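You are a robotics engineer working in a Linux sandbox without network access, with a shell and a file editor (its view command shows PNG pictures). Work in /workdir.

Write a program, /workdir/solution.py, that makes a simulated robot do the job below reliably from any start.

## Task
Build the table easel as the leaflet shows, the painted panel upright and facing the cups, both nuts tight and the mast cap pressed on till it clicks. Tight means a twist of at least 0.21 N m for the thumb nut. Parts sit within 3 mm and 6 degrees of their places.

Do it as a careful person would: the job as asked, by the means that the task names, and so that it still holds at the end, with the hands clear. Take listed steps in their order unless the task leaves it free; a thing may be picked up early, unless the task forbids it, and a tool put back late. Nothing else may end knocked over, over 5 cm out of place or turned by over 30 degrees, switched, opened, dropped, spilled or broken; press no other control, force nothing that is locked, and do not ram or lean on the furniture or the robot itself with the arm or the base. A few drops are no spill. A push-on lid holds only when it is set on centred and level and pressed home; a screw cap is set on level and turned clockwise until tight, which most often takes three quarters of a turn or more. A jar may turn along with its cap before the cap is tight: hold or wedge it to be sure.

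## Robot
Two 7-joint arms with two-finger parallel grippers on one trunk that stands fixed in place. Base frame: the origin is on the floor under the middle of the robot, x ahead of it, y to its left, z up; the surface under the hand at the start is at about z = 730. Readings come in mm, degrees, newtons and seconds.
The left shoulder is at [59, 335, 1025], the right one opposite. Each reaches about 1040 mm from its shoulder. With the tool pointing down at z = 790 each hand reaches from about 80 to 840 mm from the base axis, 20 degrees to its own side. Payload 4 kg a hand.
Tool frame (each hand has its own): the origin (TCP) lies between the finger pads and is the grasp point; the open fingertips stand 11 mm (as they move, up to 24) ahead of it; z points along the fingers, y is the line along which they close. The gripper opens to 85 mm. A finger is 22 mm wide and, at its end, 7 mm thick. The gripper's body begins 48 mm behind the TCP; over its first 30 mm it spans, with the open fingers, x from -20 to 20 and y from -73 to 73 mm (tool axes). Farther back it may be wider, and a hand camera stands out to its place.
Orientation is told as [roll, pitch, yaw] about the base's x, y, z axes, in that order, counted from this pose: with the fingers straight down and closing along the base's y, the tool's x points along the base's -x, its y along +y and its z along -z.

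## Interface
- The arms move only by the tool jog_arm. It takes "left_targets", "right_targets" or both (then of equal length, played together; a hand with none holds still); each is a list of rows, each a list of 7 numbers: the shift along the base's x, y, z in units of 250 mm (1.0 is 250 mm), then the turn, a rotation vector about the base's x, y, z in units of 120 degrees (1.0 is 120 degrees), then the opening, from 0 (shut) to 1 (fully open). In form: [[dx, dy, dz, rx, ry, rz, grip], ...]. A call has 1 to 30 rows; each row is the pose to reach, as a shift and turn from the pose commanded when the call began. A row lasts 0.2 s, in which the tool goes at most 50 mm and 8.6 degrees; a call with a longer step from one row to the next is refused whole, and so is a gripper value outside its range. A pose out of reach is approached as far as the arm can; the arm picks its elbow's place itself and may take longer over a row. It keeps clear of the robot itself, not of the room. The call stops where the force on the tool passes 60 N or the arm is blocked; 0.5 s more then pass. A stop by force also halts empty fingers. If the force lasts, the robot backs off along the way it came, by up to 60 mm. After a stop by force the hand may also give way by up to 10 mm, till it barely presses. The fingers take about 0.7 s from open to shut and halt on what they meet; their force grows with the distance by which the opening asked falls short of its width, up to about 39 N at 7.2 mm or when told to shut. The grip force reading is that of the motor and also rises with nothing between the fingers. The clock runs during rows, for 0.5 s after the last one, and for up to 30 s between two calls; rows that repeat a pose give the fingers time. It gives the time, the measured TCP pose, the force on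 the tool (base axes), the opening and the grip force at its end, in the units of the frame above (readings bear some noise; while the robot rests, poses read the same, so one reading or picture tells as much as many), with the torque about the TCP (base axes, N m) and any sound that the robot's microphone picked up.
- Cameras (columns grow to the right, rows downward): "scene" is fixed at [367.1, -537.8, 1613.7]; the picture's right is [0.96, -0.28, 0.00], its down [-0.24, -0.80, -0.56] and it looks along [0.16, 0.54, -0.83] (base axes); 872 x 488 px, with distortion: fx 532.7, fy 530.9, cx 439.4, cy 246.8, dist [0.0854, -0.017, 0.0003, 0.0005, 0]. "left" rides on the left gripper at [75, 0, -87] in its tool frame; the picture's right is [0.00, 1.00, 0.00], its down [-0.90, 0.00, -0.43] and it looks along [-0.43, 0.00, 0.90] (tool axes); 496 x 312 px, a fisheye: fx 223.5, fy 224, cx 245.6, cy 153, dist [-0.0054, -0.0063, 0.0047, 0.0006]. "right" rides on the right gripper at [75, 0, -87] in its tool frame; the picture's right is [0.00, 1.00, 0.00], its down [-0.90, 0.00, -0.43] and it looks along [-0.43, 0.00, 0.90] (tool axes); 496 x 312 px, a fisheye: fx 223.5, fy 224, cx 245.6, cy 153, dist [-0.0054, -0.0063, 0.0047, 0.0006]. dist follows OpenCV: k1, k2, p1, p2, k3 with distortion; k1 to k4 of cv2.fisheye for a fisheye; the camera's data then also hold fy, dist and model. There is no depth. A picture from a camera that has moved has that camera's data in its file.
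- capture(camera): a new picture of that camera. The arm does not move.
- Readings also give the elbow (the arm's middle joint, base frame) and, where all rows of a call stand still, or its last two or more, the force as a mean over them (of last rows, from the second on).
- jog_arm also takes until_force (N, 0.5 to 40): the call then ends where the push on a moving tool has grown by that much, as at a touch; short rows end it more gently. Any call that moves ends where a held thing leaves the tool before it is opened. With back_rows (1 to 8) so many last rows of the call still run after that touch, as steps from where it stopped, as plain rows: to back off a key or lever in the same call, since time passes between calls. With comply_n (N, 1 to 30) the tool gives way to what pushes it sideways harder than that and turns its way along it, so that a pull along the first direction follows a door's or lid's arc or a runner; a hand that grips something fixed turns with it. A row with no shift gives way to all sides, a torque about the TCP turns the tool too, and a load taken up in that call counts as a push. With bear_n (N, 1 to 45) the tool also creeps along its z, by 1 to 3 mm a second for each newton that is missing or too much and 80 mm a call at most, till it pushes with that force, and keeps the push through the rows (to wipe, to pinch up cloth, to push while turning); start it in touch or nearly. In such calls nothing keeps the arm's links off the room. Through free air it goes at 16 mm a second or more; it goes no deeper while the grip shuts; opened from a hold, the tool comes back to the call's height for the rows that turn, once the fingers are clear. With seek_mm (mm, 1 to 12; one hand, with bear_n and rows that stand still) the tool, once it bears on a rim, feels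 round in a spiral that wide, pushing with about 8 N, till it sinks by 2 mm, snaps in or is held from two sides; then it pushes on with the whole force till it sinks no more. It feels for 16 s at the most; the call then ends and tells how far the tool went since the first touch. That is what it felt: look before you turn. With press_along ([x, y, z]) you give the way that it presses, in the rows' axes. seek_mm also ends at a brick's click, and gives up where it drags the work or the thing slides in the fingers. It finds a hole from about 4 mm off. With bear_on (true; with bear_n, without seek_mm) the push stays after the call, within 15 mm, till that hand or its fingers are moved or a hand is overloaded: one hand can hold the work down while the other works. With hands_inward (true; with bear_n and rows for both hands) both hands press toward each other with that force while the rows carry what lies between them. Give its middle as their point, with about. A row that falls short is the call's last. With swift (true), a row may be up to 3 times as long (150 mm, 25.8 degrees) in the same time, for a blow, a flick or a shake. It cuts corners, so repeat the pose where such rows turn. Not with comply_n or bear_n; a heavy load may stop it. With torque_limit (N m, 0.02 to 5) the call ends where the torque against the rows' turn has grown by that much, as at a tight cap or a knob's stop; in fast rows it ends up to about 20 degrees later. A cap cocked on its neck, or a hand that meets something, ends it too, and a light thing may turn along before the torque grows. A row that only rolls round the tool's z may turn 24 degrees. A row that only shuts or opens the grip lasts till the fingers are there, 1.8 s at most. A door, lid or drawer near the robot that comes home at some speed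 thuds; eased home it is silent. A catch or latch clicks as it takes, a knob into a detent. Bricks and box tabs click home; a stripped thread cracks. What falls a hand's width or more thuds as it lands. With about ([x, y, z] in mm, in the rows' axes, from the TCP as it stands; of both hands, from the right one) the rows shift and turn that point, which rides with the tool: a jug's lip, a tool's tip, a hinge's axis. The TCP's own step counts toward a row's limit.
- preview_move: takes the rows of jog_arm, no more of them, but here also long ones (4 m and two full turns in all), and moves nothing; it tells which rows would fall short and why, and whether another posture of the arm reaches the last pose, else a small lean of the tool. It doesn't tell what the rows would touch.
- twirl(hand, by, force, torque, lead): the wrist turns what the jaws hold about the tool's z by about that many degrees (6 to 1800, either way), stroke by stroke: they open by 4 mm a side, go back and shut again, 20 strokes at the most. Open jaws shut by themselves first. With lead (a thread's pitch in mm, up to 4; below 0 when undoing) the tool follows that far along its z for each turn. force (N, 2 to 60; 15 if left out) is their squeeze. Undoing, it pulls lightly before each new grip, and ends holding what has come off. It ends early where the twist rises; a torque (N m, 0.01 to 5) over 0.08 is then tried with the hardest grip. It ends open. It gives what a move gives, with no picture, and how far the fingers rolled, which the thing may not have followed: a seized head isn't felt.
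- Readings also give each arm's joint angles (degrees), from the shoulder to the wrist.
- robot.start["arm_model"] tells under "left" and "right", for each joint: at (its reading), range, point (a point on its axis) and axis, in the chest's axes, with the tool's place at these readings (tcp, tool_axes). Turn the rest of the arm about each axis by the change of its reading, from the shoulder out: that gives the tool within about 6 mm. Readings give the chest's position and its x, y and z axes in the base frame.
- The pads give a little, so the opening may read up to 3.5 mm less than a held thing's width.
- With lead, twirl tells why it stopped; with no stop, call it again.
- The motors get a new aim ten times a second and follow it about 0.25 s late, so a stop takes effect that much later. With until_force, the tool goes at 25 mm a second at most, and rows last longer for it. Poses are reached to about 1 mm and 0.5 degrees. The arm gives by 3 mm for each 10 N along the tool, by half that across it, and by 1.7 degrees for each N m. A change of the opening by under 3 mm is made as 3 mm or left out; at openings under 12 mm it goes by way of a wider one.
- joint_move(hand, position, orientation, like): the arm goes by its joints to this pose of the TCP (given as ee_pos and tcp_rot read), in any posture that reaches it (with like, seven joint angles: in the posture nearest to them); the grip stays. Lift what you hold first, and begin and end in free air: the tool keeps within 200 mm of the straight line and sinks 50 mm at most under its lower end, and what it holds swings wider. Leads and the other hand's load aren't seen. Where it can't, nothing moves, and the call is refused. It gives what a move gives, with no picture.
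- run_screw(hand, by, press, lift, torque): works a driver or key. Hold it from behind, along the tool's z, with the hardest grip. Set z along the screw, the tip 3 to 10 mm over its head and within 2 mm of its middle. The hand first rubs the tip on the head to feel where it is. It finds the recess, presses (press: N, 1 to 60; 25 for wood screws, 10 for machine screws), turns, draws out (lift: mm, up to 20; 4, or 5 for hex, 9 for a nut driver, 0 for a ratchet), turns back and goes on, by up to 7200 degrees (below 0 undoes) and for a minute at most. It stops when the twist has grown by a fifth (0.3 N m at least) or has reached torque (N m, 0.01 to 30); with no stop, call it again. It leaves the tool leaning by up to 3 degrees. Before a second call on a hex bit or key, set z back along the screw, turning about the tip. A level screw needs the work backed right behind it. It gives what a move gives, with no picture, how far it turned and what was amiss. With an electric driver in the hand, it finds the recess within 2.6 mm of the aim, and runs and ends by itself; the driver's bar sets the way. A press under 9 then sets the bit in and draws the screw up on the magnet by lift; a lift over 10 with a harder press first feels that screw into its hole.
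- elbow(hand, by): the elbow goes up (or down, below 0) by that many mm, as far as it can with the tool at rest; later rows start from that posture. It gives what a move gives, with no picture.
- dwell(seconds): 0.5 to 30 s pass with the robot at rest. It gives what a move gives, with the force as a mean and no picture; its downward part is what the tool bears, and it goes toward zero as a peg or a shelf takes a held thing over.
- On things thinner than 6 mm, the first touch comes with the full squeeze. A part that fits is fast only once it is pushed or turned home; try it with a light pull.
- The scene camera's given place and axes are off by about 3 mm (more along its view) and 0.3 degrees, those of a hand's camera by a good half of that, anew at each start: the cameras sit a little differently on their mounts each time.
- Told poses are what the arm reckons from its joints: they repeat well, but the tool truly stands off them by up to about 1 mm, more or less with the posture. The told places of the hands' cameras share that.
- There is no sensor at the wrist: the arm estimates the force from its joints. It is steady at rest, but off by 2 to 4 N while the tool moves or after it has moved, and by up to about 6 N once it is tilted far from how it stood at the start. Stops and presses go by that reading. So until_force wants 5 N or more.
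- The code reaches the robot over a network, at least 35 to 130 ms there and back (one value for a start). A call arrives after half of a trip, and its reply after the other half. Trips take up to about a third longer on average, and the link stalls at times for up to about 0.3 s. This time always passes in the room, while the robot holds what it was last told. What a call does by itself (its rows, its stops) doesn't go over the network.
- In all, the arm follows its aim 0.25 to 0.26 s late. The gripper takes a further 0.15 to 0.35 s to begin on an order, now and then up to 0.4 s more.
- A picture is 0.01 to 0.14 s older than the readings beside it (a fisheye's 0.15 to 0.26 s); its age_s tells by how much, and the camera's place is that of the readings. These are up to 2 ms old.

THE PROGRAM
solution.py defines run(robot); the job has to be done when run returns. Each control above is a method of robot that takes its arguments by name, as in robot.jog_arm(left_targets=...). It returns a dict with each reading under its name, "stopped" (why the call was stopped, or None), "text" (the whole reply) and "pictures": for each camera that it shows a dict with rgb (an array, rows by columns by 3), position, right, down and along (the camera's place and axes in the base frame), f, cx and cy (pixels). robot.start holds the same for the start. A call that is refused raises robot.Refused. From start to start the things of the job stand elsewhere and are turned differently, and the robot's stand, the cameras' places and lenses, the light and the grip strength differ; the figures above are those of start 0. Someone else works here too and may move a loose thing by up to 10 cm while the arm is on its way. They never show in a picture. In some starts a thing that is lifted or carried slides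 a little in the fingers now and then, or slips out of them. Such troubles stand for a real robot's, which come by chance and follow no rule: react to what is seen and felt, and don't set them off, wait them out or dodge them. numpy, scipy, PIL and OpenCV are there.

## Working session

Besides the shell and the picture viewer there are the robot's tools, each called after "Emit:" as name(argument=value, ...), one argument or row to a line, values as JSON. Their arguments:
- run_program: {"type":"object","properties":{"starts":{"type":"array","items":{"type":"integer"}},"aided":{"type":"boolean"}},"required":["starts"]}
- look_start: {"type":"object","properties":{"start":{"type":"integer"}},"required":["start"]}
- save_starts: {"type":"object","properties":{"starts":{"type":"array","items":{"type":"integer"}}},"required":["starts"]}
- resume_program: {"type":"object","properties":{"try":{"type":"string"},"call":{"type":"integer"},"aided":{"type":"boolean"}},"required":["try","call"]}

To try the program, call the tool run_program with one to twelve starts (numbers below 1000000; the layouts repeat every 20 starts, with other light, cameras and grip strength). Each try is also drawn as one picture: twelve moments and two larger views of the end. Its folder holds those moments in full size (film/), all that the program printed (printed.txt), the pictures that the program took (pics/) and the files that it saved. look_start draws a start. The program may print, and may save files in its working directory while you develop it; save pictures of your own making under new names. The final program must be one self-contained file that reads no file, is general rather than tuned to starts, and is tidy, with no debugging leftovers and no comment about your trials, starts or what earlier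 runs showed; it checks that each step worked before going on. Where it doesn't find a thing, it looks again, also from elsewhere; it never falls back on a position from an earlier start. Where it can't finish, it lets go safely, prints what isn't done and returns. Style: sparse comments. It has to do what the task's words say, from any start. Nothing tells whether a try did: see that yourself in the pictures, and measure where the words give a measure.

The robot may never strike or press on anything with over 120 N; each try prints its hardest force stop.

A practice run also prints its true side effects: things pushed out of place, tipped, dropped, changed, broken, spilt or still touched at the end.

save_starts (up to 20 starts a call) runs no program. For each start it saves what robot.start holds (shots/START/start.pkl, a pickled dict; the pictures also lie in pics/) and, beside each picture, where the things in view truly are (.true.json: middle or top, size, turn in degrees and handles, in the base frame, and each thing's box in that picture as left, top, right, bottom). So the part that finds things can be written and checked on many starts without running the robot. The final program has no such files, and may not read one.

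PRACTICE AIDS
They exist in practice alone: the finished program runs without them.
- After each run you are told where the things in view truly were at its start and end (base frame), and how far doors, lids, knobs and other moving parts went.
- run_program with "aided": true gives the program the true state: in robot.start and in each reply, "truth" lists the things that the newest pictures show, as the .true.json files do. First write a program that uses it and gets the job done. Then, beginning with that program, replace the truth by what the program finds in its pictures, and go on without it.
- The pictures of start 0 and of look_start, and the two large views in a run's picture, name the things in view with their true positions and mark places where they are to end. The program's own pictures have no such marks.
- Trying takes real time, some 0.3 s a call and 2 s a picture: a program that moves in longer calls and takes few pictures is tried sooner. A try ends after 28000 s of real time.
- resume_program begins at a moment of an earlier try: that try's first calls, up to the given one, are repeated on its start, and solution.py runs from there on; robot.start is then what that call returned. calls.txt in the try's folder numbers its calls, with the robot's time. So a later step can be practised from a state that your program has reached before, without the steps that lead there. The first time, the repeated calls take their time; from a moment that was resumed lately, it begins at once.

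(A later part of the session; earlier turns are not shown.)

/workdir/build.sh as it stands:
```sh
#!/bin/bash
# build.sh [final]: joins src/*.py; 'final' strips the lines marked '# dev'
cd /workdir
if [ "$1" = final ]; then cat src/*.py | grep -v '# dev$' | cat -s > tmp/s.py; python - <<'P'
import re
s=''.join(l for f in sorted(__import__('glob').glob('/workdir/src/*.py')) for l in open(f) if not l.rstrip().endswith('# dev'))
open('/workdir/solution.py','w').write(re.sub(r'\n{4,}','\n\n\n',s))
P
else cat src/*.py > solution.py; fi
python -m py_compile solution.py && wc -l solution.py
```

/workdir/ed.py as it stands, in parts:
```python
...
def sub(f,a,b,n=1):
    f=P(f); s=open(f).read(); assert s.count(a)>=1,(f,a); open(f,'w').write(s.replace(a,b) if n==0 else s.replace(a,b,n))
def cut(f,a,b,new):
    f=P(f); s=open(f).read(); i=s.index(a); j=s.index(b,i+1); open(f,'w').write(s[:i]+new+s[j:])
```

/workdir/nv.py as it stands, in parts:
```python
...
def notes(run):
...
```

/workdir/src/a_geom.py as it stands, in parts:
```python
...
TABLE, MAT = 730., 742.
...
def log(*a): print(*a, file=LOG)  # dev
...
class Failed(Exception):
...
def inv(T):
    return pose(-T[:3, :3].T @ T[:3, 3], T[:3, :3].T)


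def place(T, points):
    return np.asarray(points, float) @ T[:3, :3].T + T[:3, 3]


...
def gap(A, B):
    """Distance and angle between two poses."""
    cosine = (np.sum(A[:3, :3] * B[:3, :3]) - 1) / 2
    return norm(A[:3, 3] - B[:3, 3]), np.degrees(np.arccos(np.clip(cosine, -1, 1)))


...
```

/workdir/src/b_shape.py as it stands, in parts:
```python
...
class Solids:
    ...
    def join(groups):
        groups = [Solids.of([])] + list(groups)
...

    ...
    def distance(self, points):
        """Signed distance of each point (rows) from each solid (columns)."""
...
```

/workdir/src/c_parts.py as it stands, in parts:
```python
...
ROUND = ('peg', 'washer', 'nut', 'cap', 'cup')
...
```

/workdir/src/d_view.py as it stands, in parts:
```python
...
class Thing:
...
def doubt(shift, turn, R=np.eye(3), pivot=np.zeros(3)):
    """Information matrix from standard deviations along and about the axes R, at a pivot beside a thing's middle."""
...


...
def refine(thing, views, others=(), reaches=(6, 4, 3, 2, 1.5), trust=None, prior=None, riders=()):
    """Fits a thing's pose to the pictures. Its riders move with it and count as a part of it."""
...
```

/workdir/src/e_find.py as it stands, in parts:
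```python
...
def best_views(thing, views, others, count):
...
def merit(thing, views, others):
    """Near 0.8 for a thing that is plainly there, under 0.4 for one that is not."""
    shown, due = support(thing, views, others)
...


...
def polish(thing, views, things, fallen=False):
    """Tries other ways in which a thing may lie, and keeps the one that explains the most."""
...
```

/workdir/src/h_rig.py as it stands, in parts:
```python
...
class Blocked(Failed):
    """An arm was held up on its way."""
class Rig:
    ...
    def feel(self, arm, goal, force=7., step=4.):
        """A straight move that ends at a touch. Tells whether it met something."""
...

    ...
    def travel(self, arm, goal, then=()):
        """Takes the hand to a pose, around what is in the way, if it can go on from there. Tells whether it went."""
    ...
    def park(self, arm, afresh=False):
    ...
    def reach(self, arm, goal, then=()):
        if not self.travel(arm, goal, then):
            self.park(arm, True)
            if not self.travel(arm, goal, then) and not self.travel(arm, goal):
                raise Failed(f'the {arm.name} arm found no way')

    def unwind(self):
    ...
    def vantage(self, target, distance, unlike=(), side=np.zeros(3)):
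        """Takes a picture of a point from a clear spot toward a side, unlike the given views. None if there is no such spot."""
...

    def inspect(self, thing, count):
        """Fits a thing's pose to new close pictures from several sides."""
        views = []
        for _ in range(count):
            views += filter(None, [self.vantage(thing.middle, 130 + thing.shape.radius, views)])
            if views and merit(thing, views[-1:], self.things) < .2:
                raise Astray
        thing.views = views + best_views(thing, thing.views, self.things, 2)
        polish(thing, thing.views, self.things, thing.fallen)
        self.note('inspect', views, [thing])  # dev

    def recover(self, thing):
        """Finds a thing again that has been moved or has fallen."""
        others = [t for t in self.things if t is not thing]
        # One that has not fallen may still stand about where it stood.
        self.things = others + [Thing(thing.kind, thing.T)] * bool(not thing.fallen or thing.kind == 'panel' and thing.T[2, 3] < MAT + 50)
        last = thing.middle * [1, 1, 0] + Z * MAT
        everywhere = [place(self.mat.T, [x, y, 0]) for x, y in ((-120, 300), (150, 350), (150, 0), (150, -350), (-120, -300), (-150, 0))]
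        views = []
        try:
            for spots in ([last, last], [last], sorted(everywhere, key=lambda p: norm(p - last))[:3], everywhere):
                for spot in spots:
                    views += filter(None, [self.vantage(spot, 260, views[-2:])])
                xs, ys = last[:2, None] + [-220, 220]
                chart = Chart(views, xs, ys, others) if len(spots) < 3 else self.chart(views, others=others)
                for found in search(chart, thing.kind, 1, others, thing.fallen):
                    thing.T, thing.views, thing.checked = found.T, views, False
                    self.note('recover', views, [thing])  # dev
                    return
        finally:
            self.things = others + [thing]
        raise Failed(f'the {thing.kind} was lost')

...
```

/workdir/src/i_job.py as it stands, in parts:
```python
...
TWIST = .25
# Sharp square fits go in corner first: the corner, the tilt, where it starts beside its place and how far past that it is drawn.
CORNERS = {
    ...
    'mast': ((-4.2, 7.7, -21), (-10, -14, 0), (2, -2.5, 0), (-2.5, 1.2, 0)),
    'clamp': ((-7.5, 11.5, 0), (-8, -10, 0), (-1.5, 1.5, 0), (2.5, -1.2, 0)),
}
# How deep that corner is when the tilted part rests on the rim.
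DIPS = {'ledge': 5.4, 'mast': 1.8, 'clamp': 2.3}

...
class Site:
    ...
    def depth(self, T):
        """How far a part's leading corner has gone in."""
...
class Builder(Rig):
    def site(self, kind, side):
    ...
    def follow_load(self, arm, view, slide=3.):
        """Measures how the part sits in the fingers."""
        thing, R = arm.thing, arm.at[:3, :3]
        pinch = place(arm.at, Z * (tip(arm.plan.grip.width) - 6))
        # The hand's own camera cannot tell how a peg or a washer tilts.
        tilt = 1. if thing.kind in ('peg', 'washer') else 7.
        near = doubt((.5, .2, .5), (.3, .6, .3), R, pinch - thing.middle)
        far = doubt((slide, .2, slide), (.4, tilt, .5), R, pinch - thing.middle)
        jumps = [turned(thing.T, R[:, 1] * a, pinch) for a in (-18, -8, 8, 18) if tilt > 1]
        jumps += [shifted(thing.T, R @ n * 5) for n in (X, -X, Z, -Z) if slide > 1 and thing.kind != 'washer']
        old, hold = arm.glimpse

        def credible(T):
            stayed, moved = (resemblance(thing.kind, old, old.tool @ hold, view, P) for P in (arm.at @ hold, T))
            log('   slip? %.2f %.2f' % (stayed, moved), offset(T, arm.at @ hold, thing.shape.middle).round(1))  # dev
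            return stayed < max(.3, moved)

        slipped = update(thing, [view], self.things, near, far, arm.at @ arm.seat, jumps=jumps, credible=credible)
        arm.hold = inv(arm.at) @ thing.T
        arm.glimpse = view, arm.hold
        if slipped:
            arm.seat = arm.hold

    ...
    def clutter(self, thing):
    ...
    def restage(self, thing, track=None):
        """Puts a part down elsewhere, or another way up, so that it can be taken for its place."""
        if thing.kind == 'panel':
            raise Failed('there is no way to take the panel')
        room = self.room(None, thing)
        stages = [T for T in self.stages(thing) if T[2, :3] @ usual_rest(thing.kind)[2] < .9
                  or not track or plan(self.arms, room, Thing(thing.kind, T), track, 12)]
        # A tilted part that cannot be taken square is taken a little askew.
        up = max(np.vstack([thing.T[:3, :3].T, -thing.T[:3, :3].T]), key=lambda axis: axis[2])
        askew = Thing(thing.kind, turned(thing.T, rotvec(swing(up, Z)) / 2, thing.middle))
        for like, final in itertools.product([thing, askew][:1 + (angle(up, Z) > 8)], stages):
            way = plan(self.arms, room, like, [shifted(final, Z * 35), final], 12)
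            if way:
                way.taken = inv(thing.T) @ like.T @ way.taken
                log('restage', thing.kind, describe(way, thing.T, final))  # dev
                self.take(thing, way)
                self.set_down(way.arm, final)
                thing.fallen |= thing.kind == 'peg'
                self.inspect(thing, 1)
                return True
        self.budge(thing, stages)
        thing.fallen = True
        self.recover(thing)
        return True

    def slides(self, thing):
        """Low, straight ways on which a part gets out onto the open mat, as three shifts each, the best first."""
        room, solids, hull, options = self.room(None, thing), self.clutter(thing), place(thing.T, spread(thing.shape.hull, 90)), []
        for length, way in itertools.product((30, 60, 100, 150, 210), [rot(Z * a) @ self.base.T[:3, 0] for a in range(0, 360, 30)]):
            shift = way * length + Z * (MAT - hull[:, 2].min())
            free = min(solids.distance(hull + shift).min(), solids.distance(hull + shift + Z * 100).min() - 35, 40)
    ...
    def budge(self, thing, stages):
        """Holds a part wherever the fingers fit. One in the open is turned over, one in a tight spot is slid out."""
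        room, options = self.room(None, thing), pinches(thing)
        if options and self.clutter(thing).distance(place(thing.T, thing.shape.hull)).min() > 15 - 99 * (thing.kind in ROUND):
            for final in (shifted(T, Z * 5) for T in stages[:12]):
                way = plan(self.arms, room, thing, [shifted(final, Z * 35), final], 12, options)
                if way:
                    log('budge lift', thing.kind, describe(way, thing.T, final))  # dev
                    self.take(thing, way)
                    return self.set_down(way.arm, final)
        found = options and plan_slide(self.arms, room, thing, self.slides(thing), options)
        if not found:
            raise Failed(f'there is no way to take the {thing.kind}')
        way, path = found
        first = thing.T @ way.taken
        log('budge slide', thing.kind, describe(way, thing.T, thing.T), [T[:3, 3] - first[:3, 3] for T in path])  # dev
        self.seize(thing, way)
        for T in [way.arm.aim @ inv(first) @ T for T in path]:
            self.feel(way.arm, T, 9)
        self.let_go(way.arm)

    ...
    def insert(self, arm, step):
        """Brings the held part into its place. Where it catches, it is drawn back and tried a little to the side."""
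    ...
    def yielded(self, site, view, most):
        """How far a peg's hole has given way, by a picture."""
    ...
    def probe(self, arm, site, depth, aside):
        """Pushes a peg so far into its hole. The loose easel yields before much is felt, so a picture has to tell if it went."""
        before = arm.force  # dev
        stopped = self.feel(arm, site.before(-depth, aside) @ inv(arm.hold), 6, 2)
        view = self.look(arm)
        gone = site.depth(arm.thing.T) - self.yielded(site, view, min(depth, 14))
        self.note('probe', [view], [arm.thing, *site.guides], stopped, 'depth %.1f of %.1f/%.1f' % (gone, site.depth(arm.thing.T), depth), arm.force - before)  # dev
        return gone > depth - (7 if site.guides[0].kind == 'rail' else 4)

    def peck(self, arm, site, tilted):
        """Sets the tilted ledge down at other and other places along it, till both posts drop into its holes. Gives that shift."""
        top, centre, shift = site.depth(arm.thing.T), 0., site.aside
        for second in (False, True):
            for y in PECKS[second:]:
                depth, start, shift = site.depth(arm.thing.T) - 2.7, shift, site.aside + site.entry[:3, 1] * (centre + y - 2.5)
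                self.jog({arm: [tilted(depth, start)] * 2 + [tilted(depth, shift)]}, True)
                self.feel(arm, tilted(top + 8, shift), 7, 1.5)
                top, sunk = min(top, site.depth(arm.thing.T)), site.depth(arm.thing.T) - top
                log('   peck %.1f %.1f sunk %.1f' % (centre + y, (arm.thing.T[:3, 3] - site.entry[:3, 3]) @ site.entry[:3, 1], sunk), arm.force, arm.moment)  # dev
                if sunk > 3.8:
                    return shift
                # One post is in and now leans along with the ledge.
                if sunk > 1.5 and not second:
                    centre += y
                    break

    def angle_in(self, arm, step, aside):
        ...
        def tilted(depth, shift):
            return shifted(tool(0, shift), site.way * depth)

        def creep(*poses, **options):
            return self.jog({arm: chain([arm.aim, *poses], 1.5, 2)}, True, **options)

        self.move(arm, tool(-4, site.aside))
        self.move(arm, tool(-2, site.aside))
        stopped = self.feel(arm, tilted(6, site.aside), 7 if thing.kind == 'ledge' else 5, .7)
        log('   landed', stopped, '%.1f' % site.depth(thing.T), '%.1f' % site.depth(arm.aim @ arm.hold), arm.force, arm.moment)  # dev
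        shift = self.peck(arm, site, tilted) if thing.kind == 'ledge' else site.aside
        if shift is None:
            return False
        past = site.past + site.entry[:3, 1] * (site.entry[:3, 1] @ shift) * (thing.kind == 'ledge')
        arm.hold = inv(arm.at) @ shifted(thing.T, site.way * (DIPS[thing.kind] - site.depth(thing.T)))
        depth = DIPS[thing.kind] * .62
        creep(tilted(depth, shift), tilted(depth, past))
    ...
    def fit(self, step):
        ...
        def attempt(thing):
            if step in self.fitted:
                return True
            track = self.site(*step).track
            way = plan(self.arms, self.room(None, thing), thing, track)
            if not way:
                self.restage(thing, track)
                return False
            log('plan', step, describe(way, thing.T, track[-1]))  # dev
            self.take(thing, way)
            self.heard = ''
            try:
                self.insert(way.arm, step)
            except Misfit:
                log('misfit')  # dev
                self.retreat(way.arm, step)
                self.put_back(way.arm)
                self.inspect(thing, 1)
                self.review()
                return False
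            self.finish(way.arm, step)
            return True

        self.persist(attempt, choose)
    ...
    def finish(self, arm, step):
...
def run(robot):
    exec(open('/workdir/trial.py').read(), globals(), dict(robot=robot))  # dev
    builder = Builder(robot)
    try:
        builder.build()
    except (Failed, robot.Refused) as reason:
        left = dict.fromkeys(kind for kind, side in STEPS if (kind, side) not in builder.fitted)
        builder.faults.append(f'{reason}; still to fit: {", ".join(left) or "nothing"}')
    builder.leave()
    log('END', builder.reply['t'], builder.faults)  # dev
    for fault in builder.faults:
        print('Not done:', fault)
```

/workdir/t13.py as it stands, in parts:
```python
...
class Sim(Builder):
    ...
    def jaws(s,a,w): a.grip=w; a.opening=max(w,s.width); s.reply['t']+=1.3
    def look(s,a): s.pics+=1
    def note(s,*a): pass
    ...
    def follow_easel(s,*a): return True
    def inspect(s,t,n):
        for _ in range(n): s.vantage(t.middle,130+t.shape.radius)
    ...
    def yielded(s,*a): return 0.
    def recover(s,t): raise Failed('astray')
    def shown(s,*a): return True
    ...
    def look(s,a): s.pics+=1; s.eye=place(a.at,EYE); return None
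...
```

```bash
cd /workdir && sed -n '/^def merit/,/^def landmark/p' src/e_find.py | head -150; sed -n '/^def update/,$p' src/d_view.py src/e_find.py | head -50
```

```text
def merit(thing, views, others):
    """Near 0.8 for a thing that is plainly there, under 0.4 for one that is not."""
    shown, due = support(thing, views, others)
    return shown / (due + 20) * ramp(tint(thing, views, others), .05, .35)


def update(thing, views, others, near, far, prior=None, riders=(), jumps=(), credible=lambda T: True):
    """Fits a thing near its expected pose, unless the pictures clearly show that it has moved. Tells whether it has."""
    group, prior = (thing, *riders), thing.T if prior is None else prior
    links, about = [inv(thing.T) @ t.T for t in group], thing.shape.middle

    def settle(T):
        for part, link in zip(group, links):
            part.T = squared(T @ link)

    def fit(start, reaches, trust):
        # A thing that looks a little too small seems to lie farther off, which is no real shift.
        depth = np.r_[.02 * (place(prior, about) - views[-1].T[:3, 3]), 0, 0, 0]
        lenient = np.linalg.inv(np.linalg.inv(trust) + np.outer(depth, depth))
        settle(start)
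        refine(thing, views, others, reaches, lenient, prior, riders)
        shown, due = sum(support(part, views, others) for part in group)
        miss = np.linalg.solve(trust, lenient @ offset(thing.T, prior, about))
        return shown - .3 * due - miss @ far @ miss, due, miss @ near @ miss, nudged(prior, miss, place(prior, about))

    worth, due, surprise, T = fit(thing.T, (4, 3, 2, 1.5), near)
    better, _, _, moved = max((fit(start, (8, 6, 4, 3, 2, 1.5), far) for start in (T, *jumps)), key=lambda f: f[0])
    changed = (better > worth + .08 * due + 6 or surprise > 14 and better > worth - 3) and credible(moved)
    if changed: log('   moved', thing.kind, round(worth), round(better), round(due), round(surprise), offset(moved, prior, thing.shape.middle).round(1))  # dev
    settle(moved if changed else T)
    return changed


def resemblance(kind, old, was, view, T):
    """The share of the edges of a thing in an old picture that a new one shows alike, given its poses in both."""
    points, across, _, _ = Thing(kind, was).outline(old)
    if not len(points):
        return 0.
    (a, first, _), (b, second, _) = (v.edges(place(P, points), across @ P[:3, :3].T, 2.5) for v, P in ((old, was), (view, T)))
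    weight = ramp(first, 3, 8)
    return weight @ (ramp(second, 2, 5) * np.exp(-((a - b) / .7) ** 2)) / (weight.sum() + 3)


def overlap(thing, others):
    """The share of a thing that lies inside others or under the table."""
    points = place(thing.T, thing.shape.faces[:, 0] - thing.shape.faces[:, 1] * 1.5)
    inside = points[:, 2] < TABLE - 1
    for other in others:
        if other is not thing and norm(other.middle - thing.middle) < other.shape.radius + thing.shape.radius:
            inside |= other.shape.holds(place(inv(other.T), points))
    return inside.mean()


def variants(thing, fallen):
    """Poses that a first fit may have been taken for."""
    x, y, z = thing.T[:3, :3].T
    turns = {'ledge': [y * 15, y * -15, Z * 180], 'rail': [y * a for a in (20, -20, 90, -90, 180) if fallen or (rot(y * a) @ z)[2] > -.4],
             'clamp': [x * 20, x * -20, y * 15, y * -15, Z * 180]}.get(thing.kind, [])
    if thing.kind in ('upright', 'mast', 'peg'):
        turns = [Z * 180] + [z * 90] * fallen
    if thing.kind in ('nut', 'cap', 'cup'):
        axes = [Z, -Z, -z] + [n * np.sin(a) + Z * np.cos(a) for a, k in ((.5, 6), (1, 9), (1.57, 12), (2.2, 6)) for n in circle(k)]
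        turns = [rotvec(swing(z, axis)) for axis in axes if fallen or axis[2] > -.3]
    return [Thing(thing.kind, turned(thing.T, turn, thing.middle)) for turn in turns]


def trust_in(thing):
    if thing.kind == 'washer':
        return doubt(5., 2.)
    return FLAT if thing.kind in LANDMARKS else doubt(5., 15.)


def levelled(thing, things, fallen=False):
    """The thing lying flat on the ground, if it all but does."""
    R, hull = thing.T[:3, :3], place(thing.T, thing.shape.hull)
    floor = ground(hull, [t for t in things if t is not thing], .1)
    k = np.abs(R[2]).argmax()
    up = R[:, k] * np.sign(R[2, k])
    if thing.kind in ROUND and k != 2:
        # Without its cradle a peg rests on its tip.
        up = unit(unit(Z - R[:, 2] * R[2, 2]) - R[:, 2] * .14 * (thing.kind == 'peg' and (fallen or thing.fallen)))
    if angle(up, Z) > 18 or thing.kind == 'panel' or np.ptp(floor) > 1 and thing.kind != 'ledge':
        return None
    flat = Thing(thing.kind, turned(thing.T, rotvec(swing(up, Z)), thing.middle))
    sunk = floor.max() - place(flat.T, thing.shape.hull)[:, 2].min()
    flat.T = shifted(flat.T, Z * (sunk + 8 * (thing.kind == 'washer' and sunk < -4)))
    return flat if -3 < flat.middle[2] - thing.middle[2] < (3 if thing.kind == 'washer' else 6) else None


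def polish(thing, views, things, fallen=False):
    """Tries other ways in which a thing may lie, and keeps the one that explains the most."""
    others = [t for t in things if t is not thing]
    views = best_views(thing, views, others, 5)

    def worth(fit):
        shown, due = support(fit, views, others)
        return (shown - .4 * due) * (1 - 3 * overlap(fit, others))

    fits = variants(thing, fallen)
    for fit in fits:
        refine(fit, views, others, (4, 3, 2), doubt(3., 12.))
    fits = [Thing(thing.kind, thing.T)] + sorted(fits, key=worth)[-4:]
    for fit in fits:
        refine(fit, views, others, (3, 2.5, 2, 1.5, 1.5), trust_in(fit))
    best = max(fits, key=worth)
    flat = levelled(best, others, fallen)
    if flat:
        refine(flat, views, others, (3, 2, 1.5), FLAT)
    thing.T = flat.T if flat and (worth(flat) > .8 * worth(best) or gap(flat.T, best.T)[1] < 3) else best.T


def landmark(chart, kind, things, headings=None):
def update(thing, views, others, near, far, prior=None, riders=(), jumps=(), credible=lambda T: True):
    """Fits a thing near its expected pose, unless the pictures clearly show that it has moved. Tells whether it has."""
    group, prior = (thing, *riders), thing.T if prior is None else prior
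    links, about = [inv(thing.T) @ t.T for t in group], thing.shape.middle

    def settle(T):
        for part, link in zip(group, links):
            part.T = squared(T @ link)

    def fit(start, reaches, trust):
        # A thing that looks a little too small seems to lie farther off, which is no real shift.
        depth = np.r_[.02 * (place(prior, about) - views[-1].T[:3, 3]), 0, 0, 0]
        lenient = np.linalg.inv(np.linalg.inv(trust) + np.outer(depth, depth))
        settle(start)
        refine(thing, views, others, reaches, lenient, prior, riders)
        shown, due = sum(support(part, views, others) for part in group)
        miss = np.linalg.solve(trust, lenient @ offset(thing.T, prior, about))
        return shown - .3 * due - miss @ far @ miss, due, miss @ near @ miss, nudged(prior, miss, place(prior, about))

    worth, due, surprise, T = fit(thing.T, (4, 3, 2, 1.5), near)
    better, _, _, moved = max((fit(start, (8, 6, 4, 3, 2, 1.5), far) for start in (T, *jumps)), key=lambda f: f[0])
    changed = (better > worth + .08 * due + 6 or surprise > 14 and better > worth - 3) and credible(moved)
    if changed: log('   moved', thing.kind, round(worth), round(better), round(due), round(surprise), offset(moved, prior, thing.shape.middle).round(1))  # dev
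    settle(moved if changed else T)
    return changed


def resemblance(kind, old, was, view, T):
    """The share of the edges of a thing in an old picture that a new one shows alike, given its poses in both."""
    points, across, _, _ = Thing(kind, was).outline(old)
    if not len(points):
        return 0.
    (a, first, _), (b, second, _) = (v.edges(place(P, points), across @ P[:3, :3].T, 2.5) for v, P in ((old, was), (view, T)))
    weight = ramp(first, 3, 8)
    return weight @ (ramp(second, 2, 5) * np.exp(-((a - b) / .7) ** 2)) / (weight.sum() + 3)


def overlap(thing, others):
    """The share of a thing that lies inside others or under the table."""
    points = place(thing.T, thing.shape.faces[:, 0] - thing.shape.faces[:, 1] * 1.5)
    inside = points[:, 2] < TABLE - 1
    for other in others:
        if other is not thing and norm(other.middle - thing.middle) < other.shape.radius + thing.shape.radius:
            inside |= other.shape.holds(place(inv(other.T), points))
    return inside.mean()


def variants(thing, fallen):
    """Poses that a first fit may have been taken for."""
    x, y, z = thing.T[:3, :3].T
```

```bash
cd /workdir && sed -n '/^class Arm/,$p' src/f_arm.py; cat t40.py; cat ed.py
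```

```text
class Arm:
    def __init__(self, start, name):
        self.name, self.side = name, 1 if name == 'left' else -1
        model, chest = start['arm_model'][name], pose(start['chest position'], np.transpose(start['chest axes']))
        self.zero, (self.low, self.high) = np.radians(model['at']), np.radians(np.transpose(model['range']))
        self.points, self.axes = place(chest, model['point']), unit(np.array(model['axis']) @ chest[:3, :3].T)
        self.tool = squared(chest @ pose(model['tcp'], np.transpose(model['tool_axes'])))
        self.shoulder = place(chest, [59, 335 * self.side, 0])
        self.mount = Mount()
        self.thing = self.plan = self.hold = self.seat = self.source = self.glimpse = None
        self.read(start)
        self.lenses = [inv(self.at) @ camera_pose(start['pictures'][name])]
        self.aim, self.grip = self.at, 85.
        self.rest = pose([460, 510 * self.side, 1100], rot(Z * 60 * self.side) @ DOWN)
        self.home = self.follow(np.radians([-35, 20, -30, 95, 10, 70, 120]), [self.rest] * 4)[-1]

    def read(self, reply):
        def value(key):
            return np.array(reply[f'{self.name}_{key}'], float)
        self.at = pose(value('ee_pos'), Rotation.from_euler('xyz', value('tcp_rot'), degrees=True).as_matrix() @ DOWN)
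        self.q, self.opening = np.radians(value('joint angles')), float(value('opening'))
        self.force, self.moment = value('ft_force'), value('moment')

    def forward(self, q):
        R, t, points, axes = np.eye(3), np.zeros(3), np.zeros((7, 3)), np.zeros((7, 3))
        for i, turn in enumerate(self.axes * (q - self.zero)[:, None]):
            points[i], axes[i] = R @ self.points[i] + t, R @ self.axes[i]
            R = R @ cv2.Rodrigues(turn)[0]
            t = points[i] - R @ self.points[i]
        return pose(t, R) @ self.tool, points, axes

    def follow(self, q, poses):
        """The postures in which the arm takes the poses, as far as it can."""
        postures = []
        T, points, axes = self.forward(q)
        for goal in poses:
            for _ in range(12):
                miss = np.r_[(goal[:3, 3] - T[:3, 3]) / 1000, cv2.Rodrigues(goal[:3, :3] @ T[:3, :3].T)[0].ravel()]
                if norm(miss[:3]) < .002 and norm(miss[3:]) < .006:
                    break
                J = np.hstack([cross(axes, T[:3, 3] - points) / 1000, axes]).T
                step = J.T @ np.linalg.solve(J @ J.T + 1e-4 * np.eye(6), miss)
                q = q + step * min(1, .4 / np.abs(step).max())
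                T, points, axes = self.forward(q)
            else:
                break
            if self.slack(q) < 1 or points[3, 1] * self.side < 0 or points[3, 0] < 0:
                break
            postures.append(q)
        return postures

    def slack(self, q):
        return np.degrees(np.minimum(q - self.low, self.high - q).min())

    def at_ease(self, q):
        """Whether a posture at the resting pose is near the usual one."""
        return q is not None and np.abs(q - self.home)[3:6].max() < .45 and abs(q[2] - self.home[2]) < .9

    def stretch(self, T):
        return norm(T[..., :3, 3] - WRIST * T[..., :3, 2] - self.shoulder)

    def within_reach(self, T, far=REACH - 15, near=280.):
        """The pose, shifted on the level till the wrist is neither too far from the shoulder nor too near."""
        out = T[:3, 3] - WRIST * T[:3, 2] - self.shoulder
        level = np.clip(norm(out[:2]), *np.sqrt(np.maximum(np.square([near, far]) - out[2] ** 2, 0)))
        return shifted(T, unit(out * [1, 1, 0]) * (level - norm(out[:2])))

    def bulk(self):
        points = self.forward(self.q)[1]
        wrist = place(self.at, -Z * WRIST)
        links = [(self.shoulder, points[3], 80), (points[3], wrist, 80), (wrist, place(self.at, Z * 40), 125)]
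        return Solids.of([rod(r, 0, norm(b - a), a, unit(b - a)) for a, b, r in links])

    def takes(self, q, poses, room):
        """The last posture, if the arm can follow the poses with its forearm clear."""
        postures = self.follow(q, poses)
        if len(postures) == len(poses) and self.slack(postures[-1]) > 4:
            balls = np.vstack([beads(self.forward(p)[1][3], place(T, -Z * WRIST), 60) for p, T in zip(postures[::-2], poses[::-2])])
            if not room.touches(balls[:, :3], balls[:, 3]):
                return postures[-1]

    def route(self, q, A, B, balls, room, then=()):
        """A clear way from A to B over whatever stands between, and the last posture once it has gone on through `then`."""
        onward = chain([B, *then])
        ends = self.stretch(A), self.stretch(B)
        for out, spin in itertools.product((0, 70), (0, min(SIDES, key=lambda s: len(glide(A, B, s))))):
            blind, (C, D) = 0, (backed(T, out) for T in (A, B))
            for rise in (0, 40, 90, 150, 220, 290):
                c, d = (shifted(T, Z * max(0, min(C[2, 3], D[2, 3]) + rise - T[2, 3])) for T in (C, D))
                up, down = ([T for P, Q in zip(leg, leg[1:]) if gap(P, Q)[0] for T in between(P, Q, 45)] for leg in ((A, C, c), (d, D, B)))
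                path = up + up[-1:] + glide(c, d, spin) + [d] * bool(down) + down
                path = [self.within_reach(T, max(REACH - 15, *ends), min(300, *ends)) for T in path]
                path = chain([A, *path], 49.5, 8.5)
                fine = np.array(chain([A, *path], 16, 4.2))
                away = np.min([norm(fine[:, :3, 3] - T[:3, 3]) + 80 * norm(norm(fine[:, :3, :3] - T[:3, :3])) for T in (A, B)], 0)
                if room.admits(balls, fine, np.minimum(away / 4, 11)):
                    end = self.takes(q, path, room)
                    if end is not None and onward:
                        end = self.takes(end, onward, room)
                    if end is not None:
                        return path, end
                    blind += 1
                    if blind > 1:
                        break
        return None, None
# Monte Carlo: a part is moved or dropped somewhere; can the program still fit it?  t40.py RUN N seed [kinds]
import dev
from dev import *
src=open('t13.py').read(); exec(src[src.index('VERB='):src.index('for n in map(int')].replace("VERB=len(sys.argv)<3","VERB=os.environ.get('V')").replace("elif s.startswith('restage')","elif s.startswith('budge'): out.append('B'+s.split()[1][0])\n    elif s.startswith('restage')"))
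s2=open('devrun.py').read(); import pickle as _pk; exec(s2[s2.index('def _load'):s2.index('_fit0=')])
run,N,seed=sys.argv[1],int(sys.argv[2]),int(sys.argv[3]); kinds=sys.argv[4:]
def flatten(s,t):
    f=levelled(t,s.things,True)
    if f: t.T=f.T
    elif t.kind!='washer': t.T=shifted(t.T,Z*(MAT-place(t.T,t.shape.hull)[:,2].min()))
Sim.recover=flatten
Sim.seize=lambda s,thing,way:(setattr(s,'width',way.grip.width),setattr(s,'target',thing),setattr(s,'spun',0),Builder.seize(s,thing,way))
class Done(Exception): pass
def ins(s,arm,step): raise Done
Sim.insert=ins
def scatter(b,t,rng,step):
    others=[o for o in b.things if o is not t]; solids=Solids.join(o.shape.bulk.moved(o.T) for o in others if o.kind not in('mat',))
    mode=rng.choice(['moved','source','transit'])
    for _ in range(3000):
        if mode=='moved':
            R=t.T[:3,:3]; a=rng.uniform(0,6.28); p=t.middle+rng.uniform(30,100)*np.array([np.cos(a),np.sin(a),0])
            if abs(R[2]).max()<.995: R=usual_rest(t.kind)
        else:
            if t.kind=='clamp': rests=[usual_rest('clamp'),rot(X*180),rot(X*90),rot(X*-90),rot(Y*-90),rot(Y*90)]
            elif t.kind in ROUND: rests={'peg':[rot(Y*98)]*4+[LEVEL],'washer':[LEVEL],'nut':[LEVEL,rot(Y*180),LYING],'cap':[LEVEL,LYING,LYING],'cup':[LEVEL,LYING,rot(Y*180)]}[t.kind]
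            elif t.kind in('upright','mast'): rests=[LYING,rot(X*90)@LYING]
            else: rests=[rot(Y*a) for a in ((0,0,90,180,270) if t.kind=='rail' else (0,0,0,-90,90))]
            R=rot(Z*rng.uniform(0,360))@rests[rng.integers(len(rests))]
            goal=b.site(*step).final[:3,3]; k=rng.uniform(0,1) if mode=='transit' else 0
            p=t.middle*(1-k)+goal*k+rng.normal(0,30 if mode=='transit' else 45,3)
        T=pose((p-R@t.shape.middle)*[1,1,0],R); hull=place(T,t.shape.hull); g=ground(hull,others,.1); gm=ground(place(T,t.shape.middle)[None],others,.1)[0]
        if g.max()>gm+1: continue
        if mode=='moved' and gm>MAT+5: continue
        if place(inv(b.mat.T),hull)[:,0].min()<-190: continue
        T=shifted(T,Z*(gm-hull[:,2].min())); pts=place(T,np.vstack([t.shape.hull,t.shape.faces[:,0]]))
        use=[o for o in others if o.kind!='mat' and not(o.kind=='base' and gm>MAT+5)]
        d=Solids.join(o.shape.bulk.moved(o.T) for o in use).distance(pts).min()
        if Solids.join(o.shape.bulk.moved(o.T) for o in use).distance(place(T,t.shape.middle)+np.outer(np.arange(10,250,5),Z)).min()<0: continue
        if d>(8 if mode=='moved' else 0): t.T=T; t.fallen=mode!='moved'; return mode,d
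    return None,0
n=int(run.split('start')[1]); res={}
for i in range(N):
    if os.environ.get('I') and i!=int(os.environ['I']): continue
    rng=np.random.default_rng(seed*1000+i)
    steps=[s for s in STEPS if s[0]!='panel' and (not kinds or s[0] in kinds)]; step=steps[rng.integers(len(steps))]
    r=Robot(); r.start=pickle.load(open('shots/%d/start.pkl'%n,'rb')); b=r.b=Sim(r); _load(b,'runs/%s/states.pkl'%run,step); b.pics=0; b.target=b.mat; b.width=0; out.clear()
    for a in b.arms: a.q,a.aim,a.at=a.home,a.rest,a.rest
    fin=b.site(*step).final; t=min(b.loose(step[0]),key=lambda t:norm(t.middle-fin[:3,3]))
    for o in b.loose(step[0]):
        if o is not t: o.kind='x'+o.kind
    mode,d=scatter(b,t,rng,step); t0=time.time(); where='%s d%.0f at %s z%s'%(mode,d,place(inv(b.base.T),t.middle).round(),t.T[:3,2].round(1))
    if not mode: continue
    try: b.fit(step)
    except Done: k='ok'
    except Failed as e: k='FAIL '+str(e)[:26]
    o=[x for x in out if x!='SHORT']; res.setdefault(k[:4]+('B' if any(x[0]=='B' for x in o) else ''),[]).append(step[0])
    if k!='ok' or any(x[0]=='B' for x in o) or any('HIT' in x for x in o): print(run[4:],i,step,where,o,k,'%.0fs'%(time.time()-t0),flush=True)
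print(run,{k:len(v) for k,v in res.items()})
def P(f): return '/workdir/src/'+[n for n in __import__('os').listdir('/workdir/src') if n.startswith(f)][0]
def sub(f,a,b,n=1):
    f=P(f); s=open(f).read(); assert s.count(a)>=1,(f,a); open(f,'w').write(s.replace(a,b) if n==0 else s.replace(a,b,n))
def cut(f,a,b,new):
    f=P(f); s=open(f).read(); i=s.index(a); j=s.index(b,i+1); open(f,'w').write(s[:i]+new+s[j:])
```

```bash
cd /workdir && cat > tmp/e1.py <<'E'
import sys; sys.path.insert(0,'/workdir')
from ed import *
sub('i',"""    'clamp': ((-7.5, 11.5, 0), (-8, -10, 0), (-1.5, 1.5, 0), (2.5, -1.2, 0)),
""","""    'clamp': ((-7.5, 11.5, 0), (-8, -10, 0), (-1.5, 1.5, 0), (2.5, -1.2, 0)),
    'cup': ((-19, 0, 0), (0, -8, 0), (2.5, 0, 0), (-.6, 0, 0)),
""")
sub('i',"'clamp': 2.3}","'clamp': 2.3, 'cup': 3.3}")
sub('i',"# Sharp square fits go","# Sharp-edged fits go")
sub('i',"stopped = self.feel(arm, tilted(6, site.aside), 7 if thing.kind == 'ledge' else 5, .7)","stopped = self.feel(arm, tilted(min(6, site.depth(site.final) / 2), site.aside), 7 if thing.kind == 'ledge' else 5, .7)")
cut('i',"        before = arm.force  # dev\n        stopped = self.feel(arm, site.before(-depth, aside)","    def peck(",'''        for force in (6, 8, 9):
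            before = arm.force  # dev
            stopped = self.feel(arm, site.before(-depth, aside) @ inv(arm.hold), force, 2)
            view = self.look(arm)
            given = self.yielded(site, view, min(depth, 14))
            self.note('probe', [view], [arm.thing, *site.guides], stopped, 'depth %.1f/%.1f yield %.1f' % (site.depth(arm.thing.T), depth, given), arm.force - before)  # dev
            if site.depth(arm.thing.T) - given > depth - (7 if site.guides[0].kind == 'rail' else 4):
                return True
            if not stopped or given > 2:
                break
        return False

''')
sub('i',"            return stayed < max(.3, moved)","            return stayed < max(.3, moved) and thing.kind != 'washer'")
sub('i',"if slide > 1 and thing.kind != 'washer']","if slide > 1]")
sub('i',"""            self.finish(way.arm, step)
            return True
""","""            self.finish(way.arm, step)
            return step in self.fitted
""")
sub('i',"""            thing.fallen = True
            raise Astray

    def present(""","""            thing.fallen = True
            raise Astray
        # A cup that has stuck aslant on the rim is set in anew.
        if kind == 'cup' and gap(thing.T, self.site(*step).final)[0] > 2.2 and step not in self.redone:
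            log('   redo', gap(thing.T, self.site(*step).final))  # dev
            self.redone.add(step)
            del self.fitted[step]

    def present(""")
sub('h',"self.heard = ''\n        self.reply","self.heard, self.redone = '', set()\n        self.reply")
sub('h',"""            self.park(arm, True)
            if not self.travel(arm, goal, then) and not self.travel(arm, goal):
                raise Failed(""","""            self.park(arm, True)
            self.jaws(arm, arm.grip)
            if not self.travel(arm, goal, then) and not self.travel(arm, goal):
                raise Blocked(""")
cut('h',"    def inspect(","    def recover(",'''    def inspect(self, thing, count):
        """Fits a thing's pose to new close pictures from several sides, and to one more if it fits them poorly."""
        views, earlier, others = [], best_views(thing, thing.views, self.things, 2), [t for t in self.things if t is not thing]
        for more in (count, 1):
            for view in filter(None, (self.vantage(thing.middle, 130 + thing.shape.radius, views) for _ in range(more))):
                views.append(view)
                seen = Thing(thing.kind, thing.T)
                refine(seen, [view], others, (6, 4, 3, 2), doubt(3., 3.))
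                if merit(seen, [view], others) < .2:
                    self.note('gone', [view], [thing])  # dev
                    raise Astray
            thing.views = views + earlier
            polish(thing, thing.views, self.things, thing.fallen)
            self.note('inspect', views, [thing])  # dev
            if not views or merit(thing, views, others) > .55:
                break

''')
sub('h',"        last = thing.middle * [1, 1, 0] + Z * MAT\n","        last = thing.middle * [1, 1, 0] + Z * MAT if thing.fallen else thing.middle\n")
sub('h',"""                xs, ys = last[:2, None] + [-220, 220]
""","""                if not views:
                    continue
                xs, ys = last[:2, None] + [-220, 220]
""")
sub('i',"""    except (Failed, robot.Refused) as reason:
""","""    except Exception as reason:
        log('EXC', __import__('traceback').format_exc())  # dev
""")
sub('i',"""        if options and self.clutter(thing).distance(place(thing.T, thing.shape.hull)).min() > 15 - 99 * (thing.kind in ROUND):
""","""        if options and (thing.kind in ROUND or self.clutter(thing).distance(place(thing.T, thing.shape.hull)).min() > 15):
""")
E
python tmp/e1.py && ./build.sh && grep -n "def gap" -A4 src/a_geom.py && grep -n "^def chain" -A10 src/a_geom.py && cat t32.py | head -30; for n in 4 5 10 11 19; do python t32.py 021_start$n 2>&1 | tail -4; done; grep -h " inspect " runs/02[01]_start*/log.txt | awk '{print $0}' | grep -o "[a-z]* m0\.[0-9]*" | sort | awk '{printf "%s ", $0} END {print ""}' | cut -c1-2500
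```

```text
2537 solution.py
88:def gap(A, B):
89-    """Distance and angle between two poses."""
90-    cosine = (np.sum(A[:3, :3] * B[:3, :3]) - 1) / 2
91-    return norm(A[:3, 3] - B[:3, 3]), np.degrees(np.arccos(np.clip(cosine, -1, 1)))
92-
106:def chain(poses, *limits):
107-    return [T for pair in zip(poses, poses[1:]) for T in between(*pair, *limits)]
from nv import *
for r in sys.argv[1:]:
    V=notes(r); last={}
    for v in V:
        for q in v.truth or []:
            if q['centre'][2]>775: last[q['name'],round(q['centre'][1]/30) if any(k in q['name'] for k in('upright','nut','washer','cup','peg')) else 0]=(v.number,q)
    print(r)
    for k,(n,q) in last.items():
        if any(s in k[0] for s in ('panel','mast','ledge','rail')): print('  ',n,{a:b for a,b in q.items() if a not in('box','size')})
   136 {'name': 'grooved ledge', 'centre': [503.0, -45.0, 818.0], 'yaw': -90.0, 'tilt': 1, 'foot_top_z': [803.0, 833.0]}
   136 {'name': 'easel cross rail', 'centre': [510.0, -45.0, 925.0], 'yaw': 91.0, 'tilt': 0, 'foot_top_z': [914.0, 936.0]}
   136 {'name': 'short mast', 'centre': [511.0, -45.0, 958.0], 'yaw': -90.0, 'tilt': 2, 'foot_top_z': [915.0, 1001.0]}
   136 {'name': 'panel clamp', 'centre': [499.0, -45.0, 964.0], 'yaw': -90.0, 'tilt': 6, 'foot_top_z': [950.0, 978.0]}
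   138 {'name': 'grooved ledge', 'centre': [553.0, 55.0, 818.0], 'yaw': -90.0, 'tilt': 1, 'foot_top_z': [802.0, 833.0]}
   138 {'name': 'easel cross rail', 'centre': [560.0, 55.0, 925.0], 'yaw': -89.0, 'tilt': 0, 'foot_top_z': [914.0, 936.0]}
   138 {'name': 'short mast', 'centre': [561.0, 55.0, 958.0], 'yaw': -90.0, 'tilt': 2, 'foot_top_z': [915.0, 1001.0]}
   138 {'name': 'panel clamp', 'centre': [548.0, 55.0, 964.0], 'yaw': -90.0, 'tilt': 6, 'foot_top_z': [950.0, 978.0]}
   145 {'name': 'grooved ledge', 'centre': [502.0, 156.0, 818.0], 'yaw': -90.0, 'tilt': 1, 'foot_top_z': [803.0, 833.0]}
   145 {'name': 'easel cross rail', 'centre': [508.0, 155.0, 925.0], 'yaw': -90.0, 'tilt': 0, 'foot_top_z': [914.0, 936.0]}
   145 {'name': 'short mast', 'centre': [509.0, 155.0, 958.0], 'yaw': -90.0, 'tilt': 2, 'foot_top_z': [915.0, 1001.0]}
   145 {'name': 'panel clamp', 'centre': [497.0, 156.0, 964.0], 'yaw': -90.0, 'tilt': 6, 'foot_top_z': [950.0, 978.0]}
   127 {'name': 'grooved ledge', 'centre': [553.0, 5.0, 818.0], 'yaw': -90.0, 'tilt': 1, 'foot_top_z': [803.0, 833.0]}
   127 {'name': 'easel cross rail', 'centre': [559.0, 5.0, 925.0], 'yaw': 90.0, 'tilt': 0, 'foot_top_z': [914.0, 936.0]}
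   127 {'name': 'short mast', 'centre': [560.0, 5.0, 958.0], 'yaw': -90.0, 'tilt': 2, 'foot_top_z': [915.0, 1001.0]}
   127 {'name': 'panel clamp', 'centre': [548.0, 5.0, 964.0], 'yaw': -90.0, 'tilt': 6, 'foot_top_z': [950.0, 978.0]}
   141 {'name': 'grooved ledge', 'centre': [553.0, 156.0, 818.0], 'yaw': -90.0, 'tilt': 1, 'foot_top_z': [803.0, 833.0]}
   141 {'name': 'easel cross rail', 'centre': [559.0, 155.0, 925.0], 'yaw': -90.0, 'tilt': 0, 'foot_top_z': [914.0, 936.0]}
   141 {'name': 'short mast', 'centre': [560.0, 155.0, 958.0], 'yaw': -90.0, 'tilt': 2, 'foot_top_z': [915.0, 1001.0]}
   141 {'name': 'panel clamp', 'centre': [548.0, 155.0, 964.0], 'yaw': -90.0, 'tilt': 6, 'foot_top_z': [950.0, 978.0]}
cap m0.41 cap m0.46 cap m0.48 cap m0.48 cap m0.49 cap m0.54 cap m0.57 cap m0.61 cap m0.63 cap m0.64 cap m0.67 cap m0.68 cap m0.74 clamp m0.60 clamp m0.62 clamp m0.64 clamp m0.66 clamp m0.74 clamp m0.77 clamp m0.80 clamp m0.82 clamp m0.84 cup m0.19 cup m0.30 cup m0.45 cup m0.45 cup m0.46 cup m0.48 cup m0.48 cup m0.50 cup m0.51 cup m0.57 cup m0.58 cup m0.60 cup m0.64 cup m0.64 cup m0.67 cup m0.69 cup m0.69 cup m0.70 cup m0.70 cup m0.71 cup m0.72 cup m0.72 cup m0.74 cup m0.75 cup m0.76 cup m0.76 cup m0.78 cup m0.78 cup m0.78 cup m0.79 cup m0.80 cup m0.81 cup m0.81 cup m0.81 cup m0.82 cup m0.83 cup m0.83 cup m0.84 cup m0.84 cup m0.85 cup m0.85 mast m0.83 nut m0.56 nut m0.63 nut m0.64 nut m0.67 nut m0.67 nut m0.69 nut m0.70 nut m0.72 nut m0.72 nut m0.73 nut m0.73 nut m0.74 nut m0.74 nut m0.75 nut m0.75 nut m0.75 nut m0.76 nut m0.76 nut m0.76 nut m0.77 nut m0.77 nut m0.77 nut m0.78 nut m0.78 nut m0.78 nut m0.78 nut m0.78 nut m0.79 nut m0.79 nut m0.79 nut m0.79 nut m0.80 nut m0.80 nut m0.81 nut m0.81 nut m0.81 nut m0.81 peg m0.58 peg m0.75 peg m0.79 peg m0.82 rail m0.66 rail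 m0.73 rail m0.79 rail m0.80 rail m0.82 upright m0.67 upright m0.77 upright m0.83 upright m0.86 upright m0.86 upright m0.86 upright m0.87 upright m0.89 upright m0.89 
```

```bash
cd /workdir && cat > t41.py <<'E'
from nv import *
for r in sys.argv[1:]:
    V=notes(r); print(r); old=None; line=[]
    for v in V:
        g={}
        for q in v.truth or []:
            for k,nm in (('R','easel cross rail'),('M','short mast'),('C','panel clamp'),('K','mast cap'),('P','painted panel')):
                if q['name']==nm or k=='P' and 'panel' in q['name'] and 'clamp' not in q['name']:
                    if q['centre'][2]>870: g[k]='%s%d/%d'%(k,q['centre'][0],q['tilt'])
        if 'M' in g:
            s=' '.join(g[k] for k in 'RMCKP' if k in g)
            if s!=old: line.append('%s:%s'%(v.tag[:5],s))
            old=s
    print(' | '.join(line))
E
python t41.py 021_start4 021_start5 021_start11 020_start1 020_start3 020_start9; grep -n "'clamp'\|'mast'\|'panel'" -A2 src/c_parts.py | head -30
```

```text
021_start4
sight:R510/0 M506/18 | sight:R510/0 M501/18 | angle:R510/0 M510/1 | done:R510/0 M510/0 | watch:R510/0 M510/0 P444/0 | sight:R510/0 M510/0 P492/0 | done:R510/0 M510/0 P485/3 | sight:R510/0 M510/0 C499/13 P485/3 | sight:R510/0 M510/0 C497/13 P485/3 | angle:R510/0 M511/1 C500/1 P485/3 | done:R510/0 M510/1 C498/5 P487/2 | done:R510/0 M510/0 C498/4 P487/2 | faced:R510/0 M511/2 C499/6 P488/1
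021_start5
sight:R560/0 M560/17 | sight:R560/0 M552/17 | angle:R560/0 M561/0 | done:R560/0 M560/0 | probe:R557/1 M557/1 | probe:R559/0 M559/0 | done:R560/0 M560/0 | watch:R560/0 M560/0 P494/0 | sight:R560/0 M560/0 P540/0 | done:R560/0 M560/0 P535/3 | sight:R560/0 M560/0 C584/12 P535/3 | sight:R560/0 M560/0 C548/12 P535/3 | angle:R560/0 M561/1 C549/0 P535/3 | done:R560/0 M561/1 C549/5 P537/2 | done:R560/0 M560/0 C548/4 P537/2 | faced:R560/0 M561/2 C548/6 P537/1
021_start11
sight:R560/0 M555/17 | sight:R560/0 M549/18 | angle:R558/0 M558/0 | done:R559/0 M559/0 | probe:R559/0 M558/0 | probe:R559/0 M559/0 | done:R558/0 M558/0 | watch:R559/0 M559/0 P493/0 | sight:R559/0 M559/0 P541/0 | done:R559/0 M559/0 P535/3 | sight:R559/0 M559/0 C583/13 P535/3 | sight:R559/0 M559/0 C547/13 P535/3 | angle:R559/0 M560/0 C548/0 P535/3 | done:R559/0 M559/0 C547/4 P536/2 | done:R560/0 M560/0 C547/4 P536/2 | sight:R559/0 M560/0 C547/4 P536/2 | faced:R559/0 M560/2 C548/6 P538/1
020_start1
sight:R610/0 M609/17 | sight:R610/0 M599/18 | angle:R609/0 M609/0 | done:R610/0 M610/0 | sight:R610/0 M610/0 P544/0 | sight:R610/0 M610/0 P591/0 | done:R610/0 M610/0 P585/3 | sight:R610/0 M610/0 C598/13 P585/3 | sight:R610/0 M610/0 C597/13 P585/3 | angle:R610/0 M610/1 C599/0 P585/3 | done:R610/0 M610/0 C597/4 P587/2 | sight:R610/0 M610/0 C598/4 P587/2 | done:R610/0 M610/1 C598/5 P587/2 | sight:R609/0 M610/1 C598/5 P587/2 | done:R609/0 M610/1 C597/5 P586/2
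020_start3
sight:R562/0 M534/17 | sight:R562/0 M552/17 | angle:R562/0 M562/0 | done:R562/0 M563/0 | probe:R562/0 M562/0 | sight:R562/0 M562/0 P496/0 | sight:R562/0 M562/0 P543/1 | done:R562/0 M562/0 P538/3 | sight:R562/0 M562/0 C582/13 P538/3 | sight:R562/0 M562/0 C549/13 P538/3 | angle:R562/0 M562/0 C550/0 P538/3 | done:R562/0 M562/1 C550/5 P539/2 | done:R562/0 M562/0 C550/4 P539/2
020_start9
sight:R659/0 M659/18 | sight:R659/0 M649/18 | angle:R658/1 M658/0 | done:R659/0 M659/0 | done:R659/0 M658/0 | sight:R659/0 M659/0 P594/3 | sight:R659/0 M659/0 P641/3 | done:R659/0 M659/0 P636/3 | sight:R659/0 M659/0 C680/16 P636/3 | sight:R659/0 M659/0 C647/12 P636/3 | angle:R659/0 M660/2 C650/1 P636/3 | done:R659/0 M660/1 C648/5 P637/2 | done:R659/0 M660/1 C648/5 P636/2
26:    'mast': Shape('wood', [box(4.2, 7.7, (-21, 0)), box(7, 11, (0, 56)), rod(4, 56, 65)],
27-                  [rod(4.1, -4.2, 4.2, (0, 0, -9), X)], step=2.),
28:    'panel': Shape('white', [box(2, 60, (0, 150))], prints=[(n * r + [-2, 0, 75], -X, n) for r in (32, 50) for n in WHEEL]),
29:    'clamp': Shape('wood', [box((-38, 14), 20, (0, 12)), box((-38, -30), 20, (-11, 0))], [box(7.5, 11.5, (0, 12))], step=2.),
30-    'cap': Shape('brown', [rod(10.4, 0, 11.3)], [rod(4.2, 0, 8)], dome=(11.3, 10.6), step=2., rough=.4),
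31-    'cup': Shape('white', [rod(19, 0, 34)], [rod(16, 3, 34)], rough=.25),
--
51:    'panel': ([rot(Y * -4)], [LYING], 360),
52-    'upright': ([LYING], [rot(X * 90) @ LYING], 360),
53:    'mast': ([LYING], [rot(X * 90) @ LYING], 360),
54-    'peg': ([LYING], [LEVEL], 360),
55-    'ledge': (rolled(LEVEL, Y, (0, 15, -15)), rolled(LEVEL, Y, (90, 180, 270)), 360),
--
57:    'clamp': (rolled(LEVEL, Y, (0, 15)), rolled(LEVEL, X, (90, 180, 270)) + rolled(LEVEL, Y, (90, 270)), 360),
58-    'block': ([LEVEL], [], 180),
59-    'washer': ([LEVEL], [], 360),
--
67:    return rot(Y * 11.5) if kind == 'clamp' else RESTS[kind][0][0]
68-
69-
--
71:KIT = {'panel': 1, 'ledge': 1, 'upright': 2, 'rail': 1, 'mast': 1, 'clamp': 1, 'peg': 3, 'cap': 1, 'nut': 2, 'washer': 2, 'cup': 2}
```

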